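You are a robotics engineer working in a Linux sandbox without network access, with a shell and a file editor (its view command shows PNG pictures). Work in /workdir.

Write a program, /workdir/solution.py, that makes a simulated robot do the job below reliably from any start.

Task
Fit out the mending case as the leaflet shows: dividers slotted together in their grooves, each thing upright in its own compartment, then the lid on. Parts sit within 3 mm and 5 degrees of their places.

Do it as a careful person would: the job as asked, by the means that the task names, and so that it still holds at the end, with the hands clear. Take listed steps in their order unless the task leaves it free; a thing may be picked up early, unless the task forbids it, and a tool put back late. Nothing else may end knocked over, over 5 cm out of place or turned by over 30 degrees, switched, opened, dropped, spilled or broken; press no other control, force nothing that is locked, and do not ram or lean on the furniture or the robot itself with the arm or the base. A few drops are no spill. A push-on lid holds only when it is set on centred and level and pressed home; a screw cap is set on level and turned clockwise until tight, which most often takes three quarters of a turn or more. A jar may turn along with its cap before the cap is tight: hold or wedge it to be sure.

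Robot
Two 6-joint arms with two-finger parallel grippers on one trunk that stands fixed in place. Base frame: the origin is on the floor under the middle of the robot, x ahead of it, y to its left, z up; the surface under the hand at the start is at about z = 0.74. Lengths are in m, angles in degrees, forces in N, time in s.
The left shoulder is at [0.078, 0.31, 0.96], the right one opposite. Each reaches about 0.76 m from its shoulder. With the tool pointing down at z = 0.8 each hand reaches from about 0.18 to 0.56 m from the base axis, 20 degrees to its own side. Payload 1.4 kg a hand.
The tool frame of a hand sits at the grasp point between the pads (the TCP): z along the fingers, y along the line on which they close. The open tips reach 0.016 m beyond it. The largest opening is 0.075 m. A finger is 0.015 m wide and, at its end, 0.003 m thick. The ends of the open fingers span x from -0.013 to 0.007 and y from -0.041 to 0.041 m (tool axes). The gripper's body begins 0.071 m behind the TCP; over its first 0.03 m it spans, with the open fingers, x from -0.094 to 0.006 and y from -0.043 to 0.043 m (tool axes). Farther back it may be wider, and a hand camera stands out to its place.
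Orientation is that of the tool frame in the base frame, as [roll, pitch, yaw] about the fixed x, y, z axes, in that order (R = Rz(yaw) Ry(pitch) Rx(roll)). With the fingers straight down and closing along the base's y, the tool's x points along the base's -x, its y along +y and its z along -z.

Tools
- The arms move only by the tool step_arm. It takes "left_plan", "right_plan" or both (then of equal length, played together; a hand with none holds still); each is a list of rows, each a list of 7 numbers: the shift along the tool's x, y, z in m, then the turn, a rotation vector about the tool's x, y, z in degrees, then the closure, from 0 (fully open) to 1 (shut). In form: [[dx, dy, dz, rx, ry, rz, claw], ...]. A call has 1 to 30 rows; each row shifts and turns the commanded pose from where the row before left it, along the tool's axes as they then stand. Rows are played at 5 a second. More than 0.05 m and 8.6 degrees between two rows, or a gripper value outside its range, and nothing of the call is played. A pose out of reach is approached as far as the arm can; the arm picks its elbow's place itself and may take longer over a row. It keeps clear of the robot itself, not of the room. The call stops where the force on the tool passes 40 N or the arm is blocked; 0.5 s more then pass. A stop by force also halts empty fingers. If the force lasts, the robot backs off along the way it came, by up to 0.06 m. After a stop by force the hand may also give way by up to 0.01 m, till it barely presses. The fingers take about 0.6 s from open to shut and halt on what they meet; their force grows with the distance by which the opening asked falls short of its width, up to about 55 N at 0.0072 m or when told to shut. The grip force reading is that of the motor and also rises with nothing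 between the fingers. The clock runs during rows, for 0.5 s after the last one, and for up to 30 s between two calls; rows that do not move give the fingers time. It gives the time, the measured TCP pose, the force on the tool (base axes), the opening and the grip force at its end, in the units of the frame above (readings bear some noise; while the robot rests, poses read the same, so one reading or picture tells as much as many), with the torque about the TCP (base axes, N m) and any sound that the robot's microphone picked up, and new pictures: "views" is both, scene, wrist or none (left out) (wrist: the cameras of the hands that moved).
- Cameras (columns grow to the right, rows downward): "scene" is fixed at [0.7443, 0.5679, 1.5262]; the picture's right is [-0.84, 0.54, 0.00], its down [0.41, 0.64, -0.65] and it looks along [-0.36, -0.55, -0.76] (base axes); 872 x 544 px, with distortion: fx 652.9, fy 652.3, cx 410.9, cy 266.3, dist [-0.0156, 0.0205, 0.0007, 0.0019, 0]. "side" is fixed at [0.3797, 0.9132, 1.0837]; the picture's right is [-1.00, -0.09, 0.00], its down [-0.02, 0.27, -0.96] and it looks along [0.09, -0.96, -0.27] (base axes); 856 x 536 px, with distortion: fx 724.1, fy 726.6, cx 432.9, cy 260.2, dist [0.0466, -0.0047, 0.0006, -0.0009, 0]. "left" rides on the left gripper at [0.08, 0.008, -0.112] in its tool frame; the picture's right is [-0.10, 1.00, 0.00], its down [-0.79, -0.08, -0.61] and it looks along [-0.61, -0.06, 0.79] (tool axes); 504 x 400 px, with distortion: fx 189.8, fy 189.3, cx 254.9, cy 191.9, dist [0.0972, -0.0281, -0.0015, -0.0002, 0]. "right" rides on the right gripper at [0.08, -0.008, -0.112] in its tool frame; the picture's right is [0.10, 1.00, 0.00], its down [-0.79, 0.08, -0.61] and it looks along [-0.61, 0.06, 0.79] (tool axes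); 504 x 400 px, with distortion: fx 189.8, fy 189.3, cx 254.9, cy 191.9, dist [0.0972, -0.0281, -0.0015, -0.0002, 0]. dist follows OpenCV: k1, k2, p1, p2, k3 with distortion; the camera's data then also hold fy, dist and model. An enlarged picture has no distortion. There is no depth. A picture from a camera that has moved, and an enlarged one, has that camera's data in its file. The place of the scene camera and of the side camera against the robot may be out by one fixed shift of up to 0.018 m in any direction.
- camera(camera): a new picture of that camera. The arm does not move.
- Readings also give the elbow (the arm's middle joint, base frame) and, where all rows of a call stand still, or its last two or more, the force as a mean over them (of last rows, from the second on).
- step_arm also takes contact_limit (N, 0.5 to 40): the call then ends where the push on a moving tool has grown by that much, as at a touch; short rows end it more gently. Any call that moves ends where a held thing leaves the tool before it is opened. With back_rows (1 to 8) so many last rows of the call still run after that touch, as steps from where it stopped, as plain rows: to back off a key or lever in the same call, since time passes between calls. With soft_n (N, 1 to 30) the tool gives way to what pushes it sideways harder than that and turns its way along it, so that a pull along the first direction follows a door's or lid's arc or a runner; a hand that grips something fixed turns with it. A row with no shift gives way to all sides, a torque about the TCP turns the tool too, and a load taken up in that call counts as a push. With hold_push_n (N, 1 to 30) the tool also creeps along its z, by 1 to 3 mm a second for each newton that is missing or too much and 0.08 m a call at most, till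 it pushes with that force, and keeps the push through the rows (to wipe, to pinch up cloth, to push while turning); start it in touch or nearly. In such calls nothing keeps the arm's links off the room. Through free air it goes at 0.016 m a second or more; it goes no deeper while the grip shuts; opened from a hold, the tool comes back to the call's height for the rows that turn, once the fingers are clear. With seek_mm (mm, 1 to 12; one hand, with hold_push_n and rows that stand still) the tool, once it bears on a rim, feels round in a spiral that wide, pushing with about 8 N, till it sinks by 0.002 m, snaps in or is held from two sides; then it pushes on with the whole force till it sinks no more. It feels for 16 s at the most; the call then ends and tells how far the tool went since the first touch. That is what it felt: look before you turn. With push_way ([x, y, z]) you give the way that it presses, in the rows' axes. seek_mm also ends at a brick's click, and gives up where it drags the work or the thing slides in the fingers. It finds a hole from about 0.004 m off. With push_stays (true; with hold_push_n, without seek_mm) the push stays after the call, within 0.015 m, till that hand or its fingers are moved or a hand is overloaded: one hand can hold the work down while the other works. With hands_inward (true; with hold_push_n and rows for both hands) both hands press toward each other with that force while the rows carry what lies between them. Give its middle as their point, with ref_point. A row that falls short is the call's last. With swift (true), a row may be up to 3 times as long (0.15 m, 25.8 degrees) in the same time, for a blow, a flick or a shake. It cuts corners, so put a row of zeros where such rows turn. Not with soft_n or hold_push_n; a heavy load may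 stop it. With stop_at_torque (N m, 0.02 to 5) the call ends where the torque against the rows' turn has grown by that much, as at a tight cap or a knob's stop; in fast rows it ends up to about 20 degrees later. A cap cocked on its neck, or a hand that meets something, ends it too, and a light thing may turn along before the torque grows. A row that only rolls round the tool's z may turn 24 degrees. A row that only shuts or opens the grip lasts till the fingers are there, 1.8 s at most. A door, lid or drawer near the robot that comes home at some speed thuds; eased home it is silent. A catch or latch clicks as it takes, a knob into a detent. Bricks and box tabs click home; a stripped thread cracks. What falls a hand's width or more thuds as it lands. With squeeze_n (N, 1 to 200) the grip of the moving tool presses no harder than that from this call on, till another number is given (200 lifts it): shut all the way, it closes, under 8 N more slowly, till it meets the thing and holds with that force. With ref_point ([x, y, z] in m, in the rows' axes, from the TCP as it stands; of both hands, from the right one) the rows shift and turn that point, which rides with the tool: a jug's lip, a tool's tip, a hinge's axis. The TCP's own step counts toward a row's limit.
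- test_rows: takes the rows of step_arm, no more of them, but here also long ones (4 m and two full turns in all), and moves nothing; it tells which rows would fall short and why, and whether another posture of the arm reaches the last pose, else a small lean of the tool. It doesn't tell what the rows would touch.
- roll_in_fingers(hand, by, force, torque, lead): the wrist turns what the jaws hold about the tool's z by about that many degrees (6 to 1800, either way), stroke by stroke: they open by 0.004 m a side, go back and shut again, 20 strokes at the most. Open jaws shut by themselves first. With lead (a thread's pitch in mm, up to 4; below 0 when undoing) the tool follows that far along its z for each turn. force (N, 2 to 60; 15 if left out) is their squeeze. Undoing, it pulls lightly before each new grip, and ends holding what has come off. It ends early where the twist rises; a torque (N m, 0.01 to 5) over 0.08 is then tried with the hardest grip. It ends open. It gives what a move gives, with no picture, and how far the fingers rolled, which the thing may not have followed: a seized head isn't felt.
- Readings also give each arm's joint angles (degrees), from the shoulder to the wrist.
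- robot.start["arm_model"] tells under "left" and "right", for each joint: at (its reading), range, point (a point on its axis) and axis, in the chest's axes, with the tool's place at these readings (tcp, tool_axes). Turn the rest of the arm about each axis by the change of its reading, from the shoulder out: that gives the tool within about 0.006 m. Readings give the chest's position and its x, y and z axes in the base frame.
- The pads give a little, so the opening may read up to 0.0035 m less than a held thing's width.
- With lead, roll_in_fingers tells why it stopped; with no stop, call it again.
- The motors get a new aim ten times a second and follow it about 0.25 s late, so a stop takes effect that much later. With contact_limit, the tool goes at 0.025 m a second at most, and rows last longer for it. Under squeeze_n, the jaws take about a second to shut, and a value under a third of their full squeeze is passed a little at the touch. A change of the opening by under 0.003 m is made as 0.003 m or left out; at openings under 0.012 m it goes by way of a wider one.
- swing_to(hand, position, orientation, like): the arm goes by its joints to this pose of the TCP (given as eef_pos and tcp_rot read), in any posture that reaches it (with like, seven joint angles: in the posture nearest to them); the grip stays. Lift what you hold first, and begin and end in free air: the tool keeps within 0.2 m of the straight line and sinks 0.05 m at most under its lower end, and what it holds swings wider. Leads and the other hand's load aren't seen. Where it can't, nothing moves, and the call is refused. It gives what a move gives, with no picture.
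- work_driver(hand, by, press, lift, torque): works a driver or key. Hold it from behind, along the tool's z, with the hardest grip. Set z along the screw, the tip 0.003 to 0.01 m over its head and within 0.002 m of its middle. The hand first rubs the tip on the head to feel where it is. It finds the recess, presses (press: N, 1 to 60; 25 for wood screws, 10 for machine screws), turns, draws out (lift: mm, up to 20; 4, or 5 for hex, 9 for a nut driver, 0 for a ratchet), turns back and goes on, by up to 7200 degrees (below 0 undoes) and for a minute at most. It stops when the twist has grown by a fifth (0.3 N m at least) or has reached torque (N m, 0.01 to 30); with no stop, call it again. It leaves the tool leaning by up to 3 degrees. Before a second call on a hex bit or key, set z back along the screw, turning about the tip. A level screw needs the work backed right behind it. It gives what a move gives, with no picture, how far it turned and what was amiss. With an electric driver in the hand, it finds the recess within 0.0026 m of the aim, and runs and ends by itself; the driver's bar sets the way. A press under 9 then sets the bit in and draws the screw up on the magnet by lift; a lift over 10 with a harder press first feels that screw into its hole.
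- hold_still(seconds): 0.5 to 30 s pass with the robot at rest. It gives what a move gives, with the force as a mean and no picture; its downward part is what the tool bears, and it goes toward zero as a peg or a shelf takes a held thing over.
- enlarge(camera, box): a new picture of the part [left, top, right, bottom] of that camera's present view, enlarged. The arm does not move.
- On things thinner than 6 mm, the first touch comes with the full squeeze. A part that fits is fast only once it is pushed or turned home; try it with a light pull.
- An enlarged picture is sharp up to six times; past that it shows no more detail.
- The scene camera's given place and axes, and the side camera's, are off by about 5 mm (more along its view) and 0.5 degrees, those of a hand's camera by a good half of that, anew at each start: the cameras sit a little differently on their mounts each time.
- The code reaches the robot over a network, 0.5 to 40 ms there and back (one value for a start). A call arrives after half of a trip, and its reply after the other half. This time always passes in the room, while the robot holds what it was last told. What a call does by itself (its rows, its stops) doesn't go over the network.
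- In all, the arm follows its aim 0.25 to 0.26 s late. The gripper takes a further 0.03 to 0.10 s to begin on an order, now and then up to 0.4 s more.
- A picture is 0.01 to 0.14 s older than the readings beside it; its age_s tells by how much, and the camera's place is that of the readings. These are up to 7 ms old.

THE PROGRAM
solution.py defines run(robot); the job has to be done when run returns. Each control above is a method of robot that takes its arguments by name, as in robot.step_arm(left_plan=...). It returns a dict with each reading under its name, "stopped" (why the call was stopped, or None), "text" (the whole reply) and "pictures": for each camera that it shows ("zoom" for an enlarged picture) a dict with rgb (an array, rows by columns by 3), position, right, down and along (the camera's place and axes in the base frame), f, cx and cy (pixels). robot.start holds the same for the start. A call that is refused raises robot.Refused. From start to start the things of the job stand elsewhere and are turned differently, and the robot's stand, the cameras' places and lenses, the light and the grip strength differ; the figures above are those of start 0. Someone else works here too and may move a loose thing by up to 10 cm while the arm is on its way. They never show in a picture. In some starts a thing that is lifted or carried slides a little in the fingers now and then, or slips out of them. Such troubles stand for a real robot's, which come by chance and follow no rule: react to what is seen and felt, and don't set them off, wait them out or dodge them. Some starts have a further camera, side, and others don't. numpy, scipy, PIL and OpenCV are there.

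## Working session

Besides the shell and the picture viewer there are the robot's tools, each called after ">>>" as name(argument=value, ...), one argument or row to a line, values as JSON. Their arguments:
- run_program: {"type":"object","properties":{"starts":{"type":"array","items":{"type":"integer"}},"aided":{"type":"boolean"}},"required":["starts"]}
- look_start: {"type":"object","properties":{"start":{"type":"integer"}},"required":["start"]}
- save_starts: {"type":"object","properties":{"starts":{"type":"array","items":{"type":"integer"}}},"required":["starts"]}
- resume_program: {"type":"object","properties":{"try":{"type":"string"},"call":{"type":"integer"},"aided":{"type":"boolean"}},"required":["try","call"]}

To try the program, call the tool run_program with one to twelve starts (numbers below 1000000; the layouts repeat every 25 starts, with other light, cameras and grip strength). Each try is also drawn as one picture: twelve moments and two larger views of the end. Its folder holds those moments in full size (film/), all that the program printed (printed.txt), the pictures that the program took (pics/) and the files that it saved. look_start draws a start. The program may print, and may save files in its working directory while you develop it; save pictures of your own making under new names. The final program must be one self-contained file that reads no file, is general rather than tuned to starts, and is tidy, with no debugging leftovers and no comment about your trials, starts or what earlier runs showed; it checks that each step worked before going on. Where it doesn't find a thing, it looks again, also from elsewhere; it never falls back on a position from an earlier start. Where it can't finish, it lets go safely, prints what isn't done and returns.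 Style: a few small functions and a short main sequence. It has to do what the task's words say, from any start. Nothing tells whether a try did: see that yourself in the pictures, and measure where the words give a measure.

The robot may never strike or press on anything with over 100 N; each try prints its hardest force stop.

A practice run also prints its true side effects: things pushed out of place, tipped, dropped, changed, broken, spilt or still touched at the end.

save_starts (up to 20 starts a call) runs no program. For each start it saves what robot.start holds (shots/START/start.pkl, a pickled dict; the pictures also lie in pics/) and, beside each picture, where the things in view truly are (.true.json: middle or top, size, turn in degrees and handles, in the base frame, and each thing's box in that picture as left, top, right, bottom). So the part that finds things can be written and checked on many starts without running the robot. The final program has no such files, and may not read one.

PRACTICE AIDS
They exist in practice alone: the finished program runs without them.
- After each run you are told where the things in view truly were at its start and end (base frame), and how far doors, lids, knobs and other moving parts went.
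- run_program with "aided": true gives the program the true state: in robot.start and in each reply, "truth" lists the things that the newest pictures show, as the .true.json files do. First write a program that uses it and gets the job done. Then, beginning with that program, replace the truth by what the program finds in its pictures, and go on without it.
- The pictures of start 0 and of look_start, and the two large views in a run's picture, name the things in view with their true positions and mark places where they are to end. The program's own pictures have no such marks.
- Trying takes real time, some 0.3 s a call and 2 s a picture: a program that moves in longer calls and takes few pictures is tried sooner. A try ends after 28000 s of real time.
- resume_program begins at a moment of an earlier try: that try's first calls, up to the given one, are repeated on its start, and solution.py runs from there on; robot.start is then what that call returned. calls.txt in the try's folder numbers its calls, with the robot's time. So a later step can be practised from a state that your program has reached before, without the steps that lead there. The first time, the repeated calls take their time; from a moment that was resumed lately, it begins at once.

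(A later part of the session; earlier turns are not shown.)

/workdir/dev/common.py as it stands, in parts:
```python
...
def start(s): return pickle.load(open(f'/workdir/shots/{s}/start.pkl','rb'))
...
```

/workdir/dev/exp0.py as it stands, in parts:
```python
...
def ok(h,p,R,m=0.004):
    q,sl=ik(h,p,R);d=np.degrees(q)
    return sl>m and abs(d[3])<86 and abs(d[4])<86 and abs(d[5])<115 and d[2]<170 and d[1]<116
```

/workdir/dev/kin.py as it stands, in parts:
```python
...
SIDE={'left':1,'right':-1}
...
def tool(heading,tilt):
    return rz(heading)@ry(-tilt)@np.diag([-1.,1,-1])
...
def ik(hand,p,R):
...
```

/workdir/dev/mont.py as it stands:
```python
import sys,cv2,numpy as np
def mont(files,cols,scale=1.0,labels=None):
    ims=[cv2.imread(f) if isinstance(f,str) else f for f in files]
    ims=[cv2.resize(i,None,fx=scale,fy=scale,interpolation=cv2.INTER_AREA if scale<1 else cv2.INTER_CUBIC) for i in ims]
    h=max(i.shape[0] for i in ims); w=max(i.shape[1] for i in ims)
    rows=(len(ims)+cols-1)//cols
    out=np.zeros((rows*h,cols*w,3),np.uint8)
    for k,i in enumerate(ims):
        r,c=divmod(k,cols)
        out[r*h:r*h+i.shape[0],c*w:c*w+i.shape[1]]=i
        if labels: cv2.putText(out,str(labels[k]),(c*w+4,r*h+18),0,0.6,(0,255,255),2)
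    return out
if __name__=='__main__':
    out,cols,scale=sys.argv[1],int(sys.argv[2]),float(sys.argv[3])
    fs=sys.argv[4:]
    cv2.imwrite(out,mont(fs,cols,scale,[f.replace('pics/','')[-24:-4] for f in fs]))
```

```bash
cd /workdir && ls && ls src dev runs && wc -l src/* dev/*.py && cat src/a_base.py src/b_shapes.py
```

```text
dev
pics
runs
shots
solution.py
src
start0
view
dev:
__pycache__
col1.py
common.py
err1.pkl
err1.py
err2.py
err3.py
exp0.py
fitcase.py
fitcase2.py
geo.py
kin.py
lib.py
mont.py

runs:
003_start1
004_start1
005_start1
006_start18
007_start18
008_start0
008_start12
008_start20

src:
a_base.py
b_shapes.py
c_vision.py
   53 src/a_base.py
   75 src/b_shapes.py
  182 src/c_vision.py
   26 dev/col1.py
   28 dev/common.py
   24 dev/err1.py
   21 dev/err2.py
   43 dev/err3.py
   41 dev/exp0.py
   25 dev/fitcase.py
    4 dev/fitcase2.py
   60 dev/geo.py
   30 dev/kin.py
   21 dev/lib.py
   16 dev/mont.py
  649 total
"""Fits out the mending case: dividers, twelve things, the thimble and the lid."""
import itertools

import cv2
import numpy as np
from scipy.optimize import least_squares
from scipy.spatial import ConvexHull
from scipy.spatial.transform import Rotation

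MM = 0.001
DEG = np.pi / 180
TABLE = 0.74


class Trouble(Exception):
    """A step that did not work."""


# ---------------------------------------------------------------- poses (4 x 4 matrices)

def pose(place=(0, 0, 0), turn=(0, 0, 0)):
    matrix = np.eye(4)
    matrix[:3, :3] = cv2.Rodrigues(np.array(turn, float))[0]
    matrix[:3, 3] = place
    return matrix


def standing(x, y, yaw=0.0, z=TABLE):
    return pose((x, y, z), (0, 0, yaw))


def inverse(matrix):
    return np.linalg.inv(matrix)


def apply(matrix, points):
    return np.asarray(points, float) @ matrix[:3, :3].T + matrix[:3, 3]


def turn_of(matrix):
    return Rotation.from_matrix(matrix[:3, :3]).as_rotvec()


def yaw_of(matrix):
    return np.arctan2(matrix[1, 0], matrix[0, 0])


def wrap(angle, period=2 * np.pi):
    return (angle + period / 2) % period - period / 2


def norm(vectors):
    return np.linalg.norm(vectors, axis=-1)


# ---------------------------------------------------------------- shapes (given in mm)

class Solid:
    """A convex piece of one paint."""

    def __init__(self, corners, paint):
        self.paint = paint
        self.corners = np.array(corners, float) * MM
        hull = ConvexHull(self.corners)
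        self.planes = np.unique(hull.equations.round(6), axis=0)
        self.middle = self.corners.mean(0)
        self.radius = norm(self.corners - self.middle).max()
        edges = [(np.delete(hull.simplices[i], k), hull.equations[[i, j]])
                 for i, near in enumerate(hull.neighbors) for k, j in enumerate(near)
                 if j > i and hull.equations[i, :3] @ hull.equations[j, :3] < 0.9999]
        self.edges = np.array([self.corners[ends] for ends, _ in edges])
        self.sides = np.array([sides for _, sides in edges])

    def entry(self, eye, rays):
        """How far each ray runs till it enters the piece (inf where it misses)."""
        far = np.full(len(rays), np.inf)
        near = norm(np.cross(rays, self.middle - eye)) < self.radius
        slope = rays[near] @ self.planes[:, :3].T
        cut = -(self.planes[:, :3] @ eye + self.planes[:, 3]) / np.where(slope == 0, 1e-12, slope)
        enter = np.where(slope < 0, cut, 0).max(1)
        leave = np.where(slope >= 0, cut, np.inf).min(1)
        far[near] = np.where(enter < leave, enter, np.inf)
        return far

    def rim(self, eye, spacing):
        """Points along the outline as seen from the eye, and the outline's direction there."""
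        facing = self.sides @ np.append(eye, 1) > 0
        start, end = self.edges[facing[:, 0] != facing[:, 1]].transpose(1, 0, 2)
        run = np.append(0, np.cumsum(norm(end - start)))
        at = np.arange(spacing / 2, run[-1], spacing)
        edge = np.searchsorted(run, at) - 1
        way = (end - start)[edge] / np.diff(run)[edge, None]
        return start[edge] + way * (at - run[edge])[:, None], way


def block(xs, ys, zs, paint):
    return Solid(list(itertools.product(xs, ys, zs)), paint)


def turned(profile, paint):
    """A piece of revolution from (radius, height) pairs."""
    angles = np.arange(28) * 2 * np.pi / 28
    return Solid([(r * np.cos(a), r * np.sin(a), z) for r, z in profile for a in angles], paint)


def frame(half_x, half_y, profile, paint):
    """Four mitred bars round a rectangle, from (outward offset, height) pairs."""
    bars = []
    for sign in (1, -1):
        for ends in ([(sign, 1), (sign, -1)], [(1, sign), (-1, sign)]):
            bars.append(Solid([(i * (half_x + d), j * (half_y + d), z)
                               for i, j in ends for d, z in profile], paint))
    return bars


class Body:
    """A rigid thing: its pieces and its pose."""

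    def __init__(self, name, solids, at=None):
        self.name, self.solids, self.at = name, solids, at

    def placed(self, at):
        return Body(self.name, self.solids, at)


CASE = (frame(94, 64, [(0, 0), (0, 28), (6.6, 28), (8, 26.4), (8, 0)], "case")
        + frame(94, 64, [(8, 0), (8, 11.4), (13.7, 11.4), (13.7, 0)], "case")
        + [block((-94, 94), (-64, 64), (0, 6), "felt")])
```

```bash
cd /workdir && cat src/c_vision.py dev/kin.py dev/exp0.py dev/lib.py dev/common.py solution.py
```

```text
# ---------------------------------------------------------------- pictures

# Each paint from shade to light, as red, green and blue in percent of the table's.
PAINTS = {
    "table": [(45, 45, 45), (80, 80, 80), (120, 120, 120)],
    "case": [(9, 5, 2), (49, 32, 24), (100, 78, 68)],
    "felt": [(8, 14, 10), (34, 46, 38), (56, 68, 60)],
    "dark": [(3, 3, 3), (20, 20, 20), (40, 40, 40)],
}


class View:
    """A picture, its camera's pose and the colour that the table has in it."""

    def __init__(self, picture, at=None, white=None):
        self.rgb = picture["rgb"].astype(np.float32)
        self.size = np.array(self.rgb.shape[1::-1])
        self.focal = np.array([picture["f"], picture.get("fy", picture["f"])])
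        self.centre = np.array([picture["cx"], picture["cy"]])
        self.lens = np.array(picture.get("dist", np.zeros(5)), float)
        self.at = given_pose(picture) if at is None else at
        self.white = white

    def pixels(self, points):
        """Where points of the room lie in the picture (far outside it, if they are out of sight)."""
        local = apply(inverse(self.at), points)
        x, y = np.moveaxis(local[..., :2] / np.maximum(local[..., 2:], 1e-4), -1, 0)
        k1, k2, p1, p2, k3 = self.lens
        r2 = np.minimum(x * x + y * y, 3.0)
        gain = 1 + r2 * (k1 + r2 * (k2 + r2 * k3))
        bent = np.stack([x * gain + 2 * p1 * x * y + p2 * (r2 + 2 * x * x),
                         y * gain + 2 * p2 * x * y + p1 * (r2 + 2 * y * y)], -1)
        return bent * self.focal + self.centre

    def rays(self, pixels):
        flat = (np.reshape(pixels, (-1, 1, 2)) - self.centre) / self.focal
        flat = cv2.undistortPoints(flat, np.eye(3), self.lens).reshape(-1, 2)
        rays = np.column_stack([flat, np.ones(len(flat))]) @ self.at[:3, :3].T
        return rays / norm(rays)[:, None]

    def shows(self, pixels, margin=2):
        return np.all((pixels > margin) & (pixels < self.size - 1 - margin), axis=-1)

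    def colours(self, pixels):
        return sample(self.rgb, pixels) * (100 / self.white).astype(np.float32)


def given_pose(picture):
    matrix = pose(picture["position"])
    axes = np.column_stack([picture["right"], picture["down"], picture["along"]])
    matrix[:3, :3] = Rotation.from_matrix(axes).as_matrix()
    return matrix


def sample(image, pixels):
    grid = np.asarray(pixels, np.float32).reshape(len(pixels), -1, 2)
    values = cv2.remap(image, grid, None, cv2.INTER_LINEAR, borderMode=cv2.BORDER_REPLICATE)
    return values.reshape(pixels.shape[:-1] + image.shape[2:])


def likeness(colours, paint):
    """1 for a colour that the paint can have, falling towards 0 for others."""
    shades = np.array(PAINTS[paint], np.float32)
    gap = np.inf
    for dark, step in zip(shades, np.diff(shades, axis=0)):
        share = np.clip((colours - dark) @ step / (step @ step), 0, 1)
        gap = np.minimum(gap, ((colours - dark - share[..., None] * step) ** 2).sum(-1))
    return 1 / (1 + gap / (5 + 0.02 * colours.sum(-1)) ** 2) ** 3


def cast(view, pixels, bodies):
    """The solid that each pixel should show (None for the table)."""
    rays = view.rays(pixels)
    nearest, hit = np.full(len(rays), np.inf), np.full(len(rays), None)
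    for body in bodies:
        eye, local = apply(inverse(body.at), view.at[:3, 3]), rays @ body.at[:3, :3]
        for solid in body.solids:
            far = solid.entry(eye, local)
            hit[far < nearest] = solid
            nearest = np.minimum(nearest, far)
    return hit


def outline(view, body, others, step=7):
    """Visible points of a body's outline: place, pixel, outward normal, paint inside and outside."""
    eye = apply(inverse(body.at), view.at[:3, 3])
    parts = []
    for solid in body.solids:
        spacing = step * norm(solid.middle - eye) / view.focal[0]
        points, ways = solid.rim(eye, min(spacing, solid.radius / 5))
        parts.append((points, ways, np.tile(solid.middle, (len(points), 1)), np.full(len(points), solid)))
    points, ways, middles, owners = map(np.concatenate, zip(*parts))
    pixels = view.pixels(apply(body.at, points))
    normals = (view.pixels(apply(body.at, points + 1e-4 * ways)) - pixels)[:, ::-1] * (1, -1)
    inward = view.pixels(apply(body.at, points + 0.02 * (middles - points))) - pixels
    normals *= (-np.sign((normals * inward).sum(1)) / (norm(normals) + 1e-12))[:, None]
    keep = np.flatnonzero(view.shows(pixels, 4))
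    if len(keep) == 0:
        return None
    probes = pixels[keep] + normals[keep] * np.reshape([-0.2, -2, 0.2, 2], (4, 1, 1))
    hits = cast(view, probes, [body, *others]).reshape(4, -1)
    paints = np.array([[solid.paint if solid else "table" for solid in row] for row in hits])
    clean = ((hits[0] == owners[keep]) & (paints[0] == paints[1]) & (paints[2] == paints[3])
             & (paints[0] != paints[2]))
    keep = keep[clean]
    return (points[keep], pixels[keep], normals[keep], paints[0, clean], paints[2, clean]) if len(keep) else None


def find_edges(view, pixels, normals, inner, outer, reach):
    """How far along each normal the inner paint gives way to the outer one, and how clearly."""
    steps = np.arange(-reach - 4, reach + 4.1, 0.5)
    line = pixels[:, None] + normals[:, None] * steps[:, None]
    across = (normals[:, ::-1] * (1, -1))[:, None]
    colours = np.mean([view.colours(line + k * across) for k in (-1.5, 0, 1.5)], axis=0)
    is_in, is_out = np.zeros((2, *colours.shape[:2]))
    for like, paints in ((is_in, inner), (is_out, outer)):
        for paint in set(paints):
            like[paints == paint] = likeness(colours[paints == paint], paint)
    total = is_in + is_out + 0.03
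    mid = np.arange(8, len(steps) - 8)
    before, after = mid[:, None] - np.arange(2, 7), mid[:, None] + np.arange(2, 7)
    score = (is_in / total)[:, before].mean(2) * (is_out / total)[:, after].mean(2)
    jump = norm(colours[:, mid + 2] - colours[:, mid - 2])
    merit = score * np.sqrt(jump) * (1 - 0.3 * (steps[mid] / reach) ** 2) * view.shows(line[:, mid], 3)
    best = mid[merit.argmax(1)]
    rows = np.arange(len(pixels))
    around = colours[rows[:, None], best[:, None] + np.arange(-5, 6)]
    change = around[:, -1] - around[:, 0]
    share = np.einsum("nkc,nc->nk", around - around[:, :1], change) / ((change ** 2).sum(1)[:, None] + 1e-6)
    rise = np.maximum(np.diff(share, axis=1), 0) ** 2 + 1e-9
    offsets = steps[best] + (rise * np.arange(-2.25, 2.3, 0.5)).sum(1) / rise.sum(1)
    return offsets, score[rows, best - 8] * np.minimum(norm(change) / 7, 1)


def nudged(at, pivot, change):
    """A pose shifted by change[:3] and turned by change[3:] about a pivot, all in its own axes."""
    return at @ pose(pivot + change[:3], change[3:]) @ pose(-pivot)


def fit(views, body, others, slack, reaches=(12, 6, 3), pivot=(0, 0, 0)):
    """Settles a body on its edges in the views.

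    slack says how far its pose may be out along and about its own axes (mm and degrees),
    reaches how far edges are sought (mm). Gives the body and the share of its outline found.
    """
    pivot = np.array(pivot, float)
    slack = np.array(slack, float) * np.repeat([MM, DEG], 3)
    start, change, found = body.at, np.zeros(6), 0.0
    for reach in reaches:
        marks = [m for m in (edge_marks(view, body, others, reach * MM) for view in views) if m]
        if not marks:
            return body, 0.0
        weight = np.concatenate([m[4] for m in marks])
        scale = np.concatenate([np.full(len(m[4]), max(m[5] / 4, 0.6)) for m in marks])

        def misses(change):
            at = nudged(start, pivot, change * slack)
            return np.concatenate([((view.pixels(apply(at, points)) - seen) * normals).sum(1)
                                   for view, points, seen, normals, _, _ in marks]) / scale

        for width in (4, 2, 1, 1, 1, 1):
            miss = misses(change)
            slope = np.column_stack([misses(change + 1e-3 * axis) - miss for axis in np.eye(6)]) / 1e-3
            trust = 0.5 * weight / (1 + (miss / width) ** 2) ** 2
            change = change - np.linalg.solve(slope.T @ (slope * trust[:, None]) + np.eye(6),
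                                              slope.T @ (miss * trust) + change)
        body = body.placed(nudged(start, pivot, change * slack))
        found = np.mean((weight > 0.2) & (np.abs(misses(change)) < 2))
    return body, found


def edge_marks(view, body, others, reach):
    """A body's outline points paired with the edges found near them."""
    seen = outline(view, body, others)
    if seen is None:
        return None
    points, pixels, normals, inner, outer = seen
    reach = max(2.0, round(reach * view.focal[0] / np.median(norm(apply(body.at, points) - view.at[:3, 3]))))
    offsets, clearness = find_edges(view, pixels, normals, inner, outer, reach)
    return view, points, pixels + normals * offsets[:, None], normals, clearness * (clearness > 0.1), reach
import numpy as np
from scipy.spatial.transform import Rotation as Rot
def rv(v): return Rot.from_rotvec(v).as_matrix()
def rz(a): return rv([0,0,a])
def ry(a): return rv([0,a,0])
def rx(a): return rv([a,0,0])
SIDE={'left':1,'right':-1}
L1,L2,L3,L4,OFF,BEND=0.264,0.2522,0.0742,0.1657,0.0442,np.radians(13.77)
def tool(heading,tilt):
    return rz(heading)@ry(-tilt)@np.diag([-1.,1,-1])
def fk(hand,q):
    # q canonical radians: azimuth, shoulder, elbow, pitch, sideways, roll
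    R=rz(q[0]);p=np.array([0.06,0.3*SIDE[hand],0.96])+R@[0.02,0,0]
    R=R@ry(q[1]);p=p+R@[0,0,L1]
    R=R@ry(q[2]);p=p+R@ry(-BEND)@[0,0,L2]
    R=R@ry(q[3]);p=p+R@[0,0,L3]
    R=R@rx(q[4])@rz(q[5])
    return p+R@[OFF,0,L4],R
def canon(hand,j):
    j=np.radians(j);s=SIDE[hand]
    return np.array([-s*j[0],j[1],j[3],j[4],-s*(j[5]-np.pi/2),-s*j[6]])
def ik(hand,p,R):
    w=p-R@[OFF,0,L4]-[0.06,0.3*SIDE[hand],0.96]
    a=np.arctan2(w[1],w[0]);M=rz(-a)@R
    pitch,side,roll=Rot.from_matrix(M).as_euler('YXZ');pitch%=2*np.pi
    r=np.hypot(w[0],w[1])-0.02-L3*np.sin(pitch);z=w[2]-L3*np.cos(pitch)
    d=np.hypot(r,z);slack=L1+L2-d
    c=np.clip((d*d-L1*L1-L2*L2)/(2*L1*L2),-1,1);e=np.arccos(c)
    sh=np.arctan2(r,z)-np.arctan2(L2*np.sin(e),L1+L2*c)
    return np.array([a,sh,e+BEND,pitch-sh-e-BEND,side,roll]),slack
import sys,os,time,pickle
sys.path.insert(0,'/workdir/dev')
import numpy as np
from kin import *
np.set_printoptions(precision=2,suppress=True,linewidth=200)
def rd(r,h): return np.array(r[h+'_eef_pos']),Rot.from_euler('xyz',r[h+'_tcp_rot'],degrees=True).as_matrix()
class Arm:
    def __init__(s,robot,h):
        s.robot,s.h=robot,h; s.p,s.R=rd(robot.start,h); s.claw=0.; s.last=robot.start
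    def swing(s,p,R):
        r=s.robot.swing_to(hand=s.h,position=list(map(float,p)),orientation=list(Rot.from_matrix(R).as_euler('xyz',degrees=True)))
        s.p,s.R=np.array(p,float),R; s.last=r; return r
    def go(s,p,R=None,claw=None,step=0.04,still=0,**kw):
        R=s.R if R is None else R; p=np.array(p,float)
        if claw is not None: s.claw=claw
        w=Rot.from_matrix(s.R.T@R).as_rotvec()
        n=int(max(1,np.ceil(np.linalg.norm(p-s.p)/step),np.ceil(np.degrees(np.linalg.norm(w))/8)))
        rows=[];Rc=s.R
        for i in range(n):
            rows.append([*map(float,Rc.T@(p-s.p)/n),*map(float,np.degrees(w/n)),s.claw]); Rc=Rc@rv(w/n)
        rows+=[[0,0,0,0,0,0,s.claw]]*still
        r=s.robot.step_arm(**{s.h+'_plan':rows},**kw)
        s.p,s.R=p,R; s.last=r; return r
    def show(s,tag=''):
        r=s.last;p,R=rd(r,s.h)
        print(tag,'t',r['t'],'err mm',(p-s.p)*1000,'deg',np.degrees(Rot.from_matrix(R@s.R.T).as_rotvec()),'F',r[s.h+'_ft_force'],'q',r[s.h+'_joint angles'],r['stopped'])
class Log:
    """Wraps the robot; keeps every reply with the file name of its pictures."""
    def __init__(s,robot): s._r=robot; s.start=robot.start; s.Refused=robot.Refused; s.log=[]; s._add('start',{},robot.start)
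    def _add(s,name,kw,r):
        d={k:v for k,v in r.items() if k!='pictures'}
        d['pictures']={c:{k:v for k,v in p.items()} for c,p in r.get('pictures',{}).items()}
        s.log.append((name,kw,d))
    def __getattr__(s,name):
        def f(**kw):
            r=getattr(s._r,name)(**kw); s._add(name,kw,r); return r
        return f
    def save(s): pickle.dump(s.log,open('log.pkl','wb'))
def ok(h,p,R,m=0.004):
    q,sl=ik(h,p,R);d=np.degrees(q)
    return sl>m and abs(d[3])<86 and abs(d[4])<86 and abs(d[5])<115 and d[2]<170 and d[1]<116
import sys,glob,pickle,os
sys.path.insert(0,'/workdir/dev')
for _f in sorted(glob.glob('/workdir/src/[a-y]_*.py')): exec(compile(open(_f).read(),_f,'exec'),globals())
from common import start,truth,loadpic
from mont import mont
np.set_printoptions(precision=2,suppress=True,linewidth=220)
def draw(view,bodies,others=(),k=1,gain=None,reach=None):
    g=gain or 190/view.white.mean()
    im=np.clip(view.rgb[:,:,::-1]*g,0,255).astype(np.uint8).copy()
    if k!=1: im=cv2.resize(im,None,fx=k,fy=k,interpolation=cv2.INTER_CUBIC)
    P=lambda u:(int(((u[0]+.5)*k-.5)*16),int(((u[1]+.5)*k-.5)*16))
    for b in bodies:
        rest=[o for o in [*bodies,*others] if o is not b]
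        o=outline(view,b,rest)
        if o is None: continue
        for u in o[1]: cv2.circle(im,P(u),14,(255,255,0),-1,cv2.LINE_AA,4)
        if reach:
            m=edge_marks(view,b,rest,reach*MM)
            for u,w in zip(m[2],m[4]):
                if w>0.2: cv2.circle(im,P(u),12,(0,0,255),-1,cv2.LINE_AA,4)
    return im
import json,pickle,numpy as np,cv2
def start(s): return pickle.load(open(f'/workdir/shots/{s}/start.pkl','rb'))
def truth(s):
    T={}
    for c in ['scene','left','right','side']:
        try: d=json.load(open(f'/workdir/shots/{s}/pics/000_{c}.true.json'))
        except: continue
        for t in d['things']: T[(t['name'],tuple(t['centre']))]=t
    return list(T.values())
def loadpic(path):
    d=json.load(open(path[:-4]+'.json'))
    for k in ('position','right','down','along','dist'):
        if k in d: d[k]=np.array(d[k],float)
    d['rgb']=cv2.imread(path)[:,:,::-1].copy()
    return d
def proj(p,X):
    R=np.array([p['right'],p['down'],p['along']])
    c=(np.asarray(X,float)-p['position'])@R.T
    x=c[...,0]/c[...,2];y=c[...,1]/c[...,2]
    if 'dist' in p:
        k1,k2,p1,p2,k3=p['dist'];r=x*x+y*y;g=1+k1*r+k2*r*r+k3*r**3
        x,y=x*g+2*p1*x*y+p2*(r+2*x*x),y*g+p1*(r+2*y*y)+2*p2*x*y
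    return np.stack([x*p['f']+p['cx'],y*p.get('fy',p['f'])+p['cy']],-1)
def topdown(p,x0=0.15,x1=0.95,y0=-0.45,y1=0.6,res=0.0025,z=0.76):
    xs=np.arange(x1,x0,-res);ys=np.arange(y1,y0,-res)
    X,Y=np.meshgrid(xs,ys,indexing='ij')
    uv=proj(p,np.stack([X,Y,np.full_like(X,z)],-1)).astype(np.float32)
    return cv2.remap(p['rgb'],uv[...,0],uv[...,1],cv2.INTER_LINEAR)
import sys,os
sys.path.insert(0,'/workdir/dev')
from exp0 import *
from common import proj
def zoom(robot,cam,P,half):
    pic=robot.start['pictures'][cam]
    uv=proj(pic,P); d=np.linalg.norm(np.array(P)-pic['position']); r=half*pic['f']/d
    H,W=pic['rgb'].shape[:2]
    b=[max(0,uv[0]-r*1.6),max(0,uv[1]-r),min(W,uv[0]+r*1.6),min(H,uv[1]+r)]
    if b[2]-b[0]<20 or b[3]-b[1]<20: return
    robot.enlarge(camera=cam,box=[int(v) for v in b])
def run(robot):
    t0=time.time();print(t0)
    robot=Log(robot)
    A={h:Arm(robot,h) for h in SIDE}
    T=robot.start['truth']
    C=np.array(T[0]['centre'])
    for h in SIDE: A[h].swing([0.1,0.6*SIDE[h],1.15],tool(1.2*SIDE[h],0))
    for cam in('side','scene'):
        for y in(-0.15,-0.02,0.11,0.24,0.36): zoom(robot,cam,[C[0]-0.17,y,0.76],0.07)
        zoom(robot,cam,C+[0,0.3,0.02],0.11)
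        zoom(robot,cam,np.mean([t['centre'] for t in T if 'divider' in t['name']],0),0.08)
    a=A['left']
    for hd,claw in((0,0.0),(-np.pi/2,0.6),(np.pi/2,0)):
        P=np.array([0.38,0.3,0.87])
        a.swing(P,tool(hd,0));a.go(a.p,claw=claw,still=3)
        zoom(robot,'side',P+[0,0,0.07],0.11);zoom(robot,'side',P+[0,0,0.02],0.05)
        robot.enlarge(camera='left',box=[170,140,340,260])
    robot.save();print(time.time())
```

```bash
cd /workdir && sed -i 's/A\[h\].swing(\[0.1,0.6\*SIDE\[h\],1.15\],tool(1.2\*SIDE\[h\],0))/A[h].swing([0.15,0.5*SIDE[h],1.05],tool(0.6*SIDE[h],0))/' solution.py && python3 -c "
import sys; sys.path.insert(0,'dev')
from exp0 import *
for h in SIDE:
    print(ok(h,np.array([0.15,0.5*SIDE[h],1.05]),tool(0.6*SIDE[h],0)), np.degrees(ik(h,np.array([0.15,0.5*SIDE[h],1.05]),tool(0.6*SIDE[h],0))[0]))
    print(ok(h,np.array([0.2,0.5*SIDE[h],0.95]),tool(0.6*SIDE[h],0)), np.degrees(ik(h,np.array([0.2,0.5*SIDE[h],0.95]),tool(0.6*SIDE[h],0))[0]))
from common import *
for s in range(40):
    st=start(s); print(s,list(st['pictures'].keys()), np.round(st['pictures']['side']['position'],2) if 'side' in st['pictures'] else None, np.round(st['pictures']['scene']['position'],2))
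"
```

```text
False [60.65 -1.16 89.77 91.39  0.   26.28]
True [ 51.89   3.47 107.96  68.57   0.    17.51]
False [-60.65  -1.16  89.77  91.39   0.   -26.28]
True [-51.89   3.47 107.96  68.57   0.   -17.51]
0 ['scene', 'right', 'left', 'side'] [0.38 0.91 1.08] [0.74 0.57 1.53]
1 ['scene', 'right', 'left', 'side'] [ 0.83 -0.55  1.23] [0.08 0.62 1.44]
2 ['scene', 'right', 'left', 'side'] [-0.05  1.13  1.41] [ 0.82 -0.65  1.49]
3 ['scene', 'right', 'left', 'side'] [0.02 0.91 1.22] [ 0.15 -0.45  1.69]
4 ['scene', 'right', 'left', 'side'] [ 0.41 -0.72  1.05] [ 0.8  -0.29  1.62]
5 ['scene', 'right', 'left', 'side'] [ 0.12 -0.72  1.15] [0.15 0.74 1.38]
6 ['scene', 'right', 'left', 'side'] [0.08 0.9  1.06] [ 0.75 -0.46  1.55]
7 ['scene', 'right', 'left', 'side'] [ 0.01 -0.77  1.08] [ 0.92 -0.44  1.46]
8 ['scene', 'right', 'left', 'side'] [0.27 0.9  1.07] [ 0.86 -0.7   1.36]
9 ['scene', 'right', 'left', 'side'] [ 0.69 -0.61  1.24] [-0.    0.85  1.41]
10 ['scene', 'right', 'left', 'side'] [0.1  0.83 1.3 ] [ 0.18 -0.52  1.61]
11 ['scene', 'right', 'left', 'side'] [-0.   -0.62  1.21] [-0.02  1.05  1.51]
12 ['scene', 'right', 'left', 'side'] [ 0.12 -0.65  1.11] [0.27 0.84 1.36]
13 ['scene', 'right', 'left', 'side'] [ 0.19 -0.78  1.26] [ 0.92 -0.39  1.53]
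14 ['scene', 'right', 'left', 'side'] [-0.33  1.03  1.19] [0.46 0.84 1.44]
15 ['scene', 'right', 'left', 'side'] [-0.04 -1.02  1.37] [0.87 0.68 1.36]
16 ['scene', 'right', 'left', 'side'] [ 0.11 -0.65  1.08] [0.08 0.73 1.46]
17 ['scene', 'right', 'left', 'side'] [ 0.16 -0.79  1.05] [0.08 0.65 1.38]
18 ['scene', 'right', 'left', 'side'] [0.25 0.85 1.22] [0.73 0.56 1.52]
19 ['scene', 'right', 'left', 'side'] [ 0.17 -0.78  1.13] [0.94 0.38 1.61]
20 ['scene', 'right', 'left', 'side'] [0.23 0.93 1.11] [ 0.04 -0.97  1.55]
21 ['scene', 'right', 'left', 'side'] [ 0.06 -1.06  1.27] [-0.04  1.04  1.51]
22 ['scene', 'right', 'left', 'side'] [-0.03  0.93  1.11] [0.63 0.81 1.53]
23 ['scene', 'right', 'left', 'side'] [ 0.06 -0.77  1.16] [0.79 0.46 1.5 ]
24 ['scene', 'right', 'left', 'side'] [ 0.26 -0.71  1.14] [0.33 0.77 1.41]
25 ['scene', 'right', 'left', 'side'] [ 0.   -0.59  1.2 ] [0.82 0.92 1.67]
26 ['scene', 'right', 'left', 'side'] [ 0.08 -0.7   1.06] [0.04 0.94 1.62]
27 ['scene', 'right', 'left', 'side'] [ 0.27 -0.6   1.16] [1.01 0.22 1.6 ]
28 ['scene', 'right', 'left', 'side'] [ 0.53 -0.82  1.2 ] [-0.03  1.1   1.61]
29 ['scene', 'right', 'left', 'side'] [-0.01  0.8   1.17] [ 0.81 -0.42  1.51]
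30 ['scene', 'right', 'left', 'side'] [ 0.14 -0.72  1.18] [0.34 0.74 1.47]
31 ['scene', 'right', 'left', 'side'] [ 0.31 -0.8   1.07] [ 0.71 -0.36  1.64]
32 ['scene', 'right', 'left', 'side'] [ 0.23 -0.83  1.1 ] [0.87 0.43 1.53]
33 ['scene', 'right', 'left', 'side'] [ 0.9  -0.72  1.29] [0.01 1.04 1.53]
34 ['scene', 'right', 'left', 'side'] [ 0.05 -0.61  1.25] [-0.11  1.11  1.63]
35 ['scene', 'right', 'left', 'side'] [-0.15  0.72  1.11] [ 0.24 -0.54  1.61]
36 ['scene', 'right', 'left', 'side'] [ 0.02 -0.67  1.1 ] [0.19 0.78 1.38]
37 ['scene', 'right', 'left', 'side'] [ 0.15 -1.01  1.2 ] [0.5  0.87 1.33]
38 ['scene', 'right', 'left', 'side'] [ 0.09 -0.81  1.07] [ 0.73 -0.49  1.58]
39 ['scene', 'right', 'left', 'side'] [-0.03 -1.13  1.13] [0.47 0.82 1.47]
```

View /workdir/start0/pics/000_scene.png

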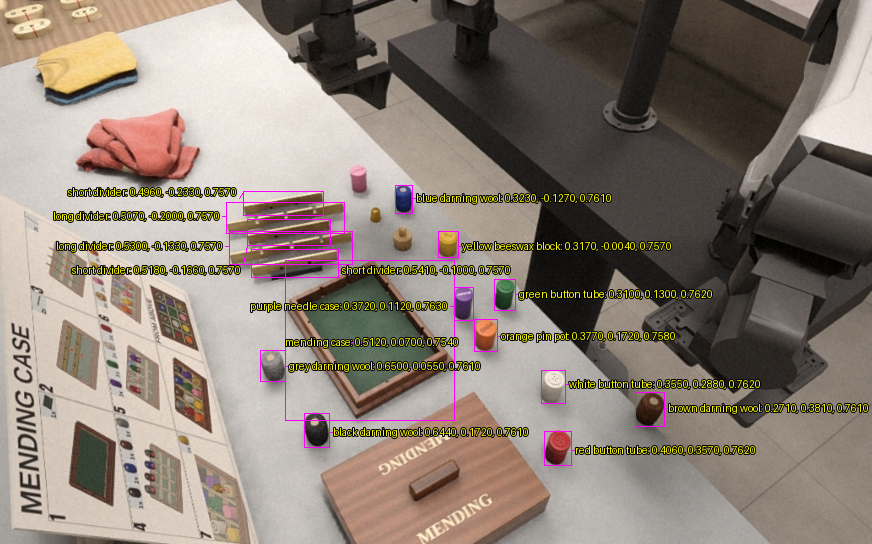

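```bash
cd /workdir && sed -i 's/A\[h\].swing(\[0.15,0.5\*SIDE\[h\],1.05\]/A[h].swing([0.15,0.48*SIDE[h],0.93]/; s/tool(0.6\*SIDE\[h\],0))/tool(0.9*SIDE[h],0))/' solution.py && grep swing solution.py && python3 -c "
import sys; sys.path.insert(0,'dev')
from exp0 import *
for h in SIDE:
    print(ok(h,np.array([0.15,0.48*SIDE[h],0.93]),tool(0.9*SIDE[h],0)), np.degrees(ik(h,np.array([0.15,0.48*SIDE[h],0.93]),tool(0.9*SIDE[h],0))[0]))
"
```

```text
    for h in SIDE: A[h].swing([0.15,0.48*SIDE[h],0.93],tool(0.9*SIDE[h],0))
        a.swing(P,tool(hd,0));a.go(a.p,claw=claw,still=3)
True [ 61.31  -4.75 120.7   64.05   0.     9.74]
True [-61.31  -4.75 120.7   64.05   0.    -9.74]
```

>>> run_program(
  starts=[0,12],
  aided=true,
)

```text
start 0: the program ran to its end; ended at 13 s after 31 calls; force stops 0; side effects: none; picture: runs/009_start0/film.png
truly, at the start (base frame, m): mending case middle [0.512, 0.07, 0.754], turned -91.0 degrees; long divider middle [0.53, -0.133, 0.757], turned 162.0 degrees; long divider middle [0.507, -0.2, 0.757], turned 162.0 degrees; short divider middle [0.541, -0.1, 0.757], turned 162.0 degrees; short divider middle [0.518, -0.166, 0.757], turned 162.0 degrees; short divider middle [0.496, -0.233, 0.757], turned 162.0 degrees; grey darning wool middle [0.65, 0.055, 0.761], turned -8.0 degrees; brown darning wool middle [0.271, 0.381, 0.761], turned -58.0 degrees; blue darning wool middle [0.323, -0.127, 0.761], turned -7.0 degrees; black darning wool middle [0.644, 0.172, 0.761], turned -137.0 degrees; red button tube middle [0.406, 0.357, 0.762], turned 26.0 degrees; white button tube middle [0.355, 0.288, 0.762], turned -164.0 degrees; green button tube middle [0.31, 0.13, 0.762], turned 34.0 degrees; purple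 needle case middle [0.372, 0.112, 0.763], turned 162.0 degrees; orange pin pot middle [0.377, 0.172, 0.758], turned 10.0 degrees; yellow beeswax block middle [0.317, -0.004, 0.757], turned 121.0 degrees
truly, at the end (base frame, m): mending case middle [0.512, 0.07, 0.754], turned -91.0 degrees; long divider middle [0.53, -0.133, 0.757], turned 162.0 degrees; long divider middle [0.507, -0.2, 0.757], turned 162.0 degrees; short divider middle [0.541, -0.1, 0.757], turned 162.0 degrees; short divider middle [0.518, -0.166, 0.757], turned 162.0 degrees; short divider middle [0.496, -0.233, 0.757], turned 162.0 degrees; grey darning wool middle [0.65, 0.055, 0.761], turned -8.0 degrees; brown darning wool middle [0.271, 0.381, 0.761], turned -58.0 degrees; blue darning wool middle [0.323, -0.127, 0.761], turned -7.0 degrees; black darning wool middle [0.644, 0.172, 0.761], turned -137.0 degrees; red button tube middle [0.406, 0.357, 0.762], turned 26.0 degrees; white button tube middle [0.355, 0.288, 0.762], turned -164.0 degrees; green button tube middle [0.31, 0.13, 0.762], turned 34.0 degrees; purple needle case middle [0.372, 0.112, 0.763], turned 162.0 degrees; orange pin pot middle [0.377, 0.172, 0.758], turned 10.0 degrees; yellow beeswax block middle [0.317, -0.004, 0.757], turned 121.0 degrees
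1798121076.2552712
1798121102.3300726

start 12: the program ran to its end; ended at 13 s after 31 calls; force stops 0; side effects: none; picture: runs/009_start12/film.png
truly, at the start (base frame, m): mending case middle [0.56, 0.13, 0.754], turned -92.0 degrees; long divider middle [0.564, -0.104, 0.757], turned -177.0 degrees; long divider middle [0.568, -0.174, 0.757], turned -177.0 degrees; short divider middle [0.562, -0.07, 0.757], turned -177.0 degrees; short divider middle [0.566, -0.139, 0.757], turned -177.0 degrees; short divider middle [0.57, -0.209, 0.757], turned -177.0 degrees; grey darning wool middle [0.407, 0.282, 0.761], turned 107.0 degrees; brown darning wool middle [0.307, 0.313, 0.761], turned 11.0 degrees; blue darning wool middle [0.353, 0.08, 0.761], turned 163.0 degrees; black darning wool middle [0.292, 0.112, 0.761], turned -159.0 degrees; red button tube middle [0.442, 0.004, 0.762], turned -103.0 degrees; white button tube middle [0.342, 0.245, 0.762], turned 119.0 degrees; green button tube middle [0.433, 0.089, 0.762], turned 15.0 degrees; purple needle case middle [0.393, -0.035, 0.763], turned -27.0 degrees; orange pin pot middle [0.322, -0.011, 0.758], turned 70.0 degrees; yellow beeswax block middle [0.345, 0.446, 0.757], turned -81.0 degrees
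truly, at the end (base frame, m): mending case middle [0.56, 0.13, 0.754], turned -92.0 degrees; long divider middle [0.564, -0.104, 0.757], turned -177.0 degrees; long divider middle [0.568, -0.174, 0.757], turned -177.0 degrees; short divider middle [0.562, -0.07, 0.757], turned -177.0 degrees; short divider middle [0.566, -0.139, 0.757], turned -177.0 degrees; short divider middle [0.57, -0.209, 0.757], turned -177.0 degrees; grey darning wool middle [0.407, 0.282, 0.761], turned 107.0 degrees; brown darning wool middle [0.307, 0.313, 0.761], turned 11.0 degrees; blue darning wool middle [0.353, 0.08, 0.761], turned 163.0 degrees; black darning wool middle [0.292, 0.112, 0.761], turned -159.0 degrees; red button tube middle [0.442, 0.004, 0.762], turned -103.0 degrees; white button tube middle [0.342, 0.245, 0.762], turned 119.0 degrees; green button tube middle [0.433, 0.089, 0.762], turned 15.0 degrees; purple needle case middle [0.393, -0.035, 0.763], turned -27.0 degrees; orange pin pot middle [0.322, -0.011, 0.758], turned 70.0 degrees; yellow beeswax block middle [0.345, 0.446, 0.757], turned -81.0 degrees
1798121074.099649
1798121100.4843237
```

```bash
cd /workdir && ls runs/009_start0/pics | grep png | tr '\n' ' '; python3 dev/mont.py view/m.png 3 0.6 $(ls runs/009_start0/pics/*zoom.png | head -14)
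```

```text
000_left.png 000_right.png 000_scene.png 000_side.png 003_zoom.png 004_zoom.png 005_zoom.png 006_zoom.png 007_zoom.png 008_zoom.png 009_zoom.png 010_zoom.png 011_zoom.png 012_zoom.png 013_zoom.png 014_zoom.png 015_zoom.png 016_zoom.png 020_zoom.png 021_zoom.png 022_zoom.png 025_zoom.png 026_zoom.png 027_zoom.png 031_zoom.png 032_zoom.png 033_zoom.png 
```

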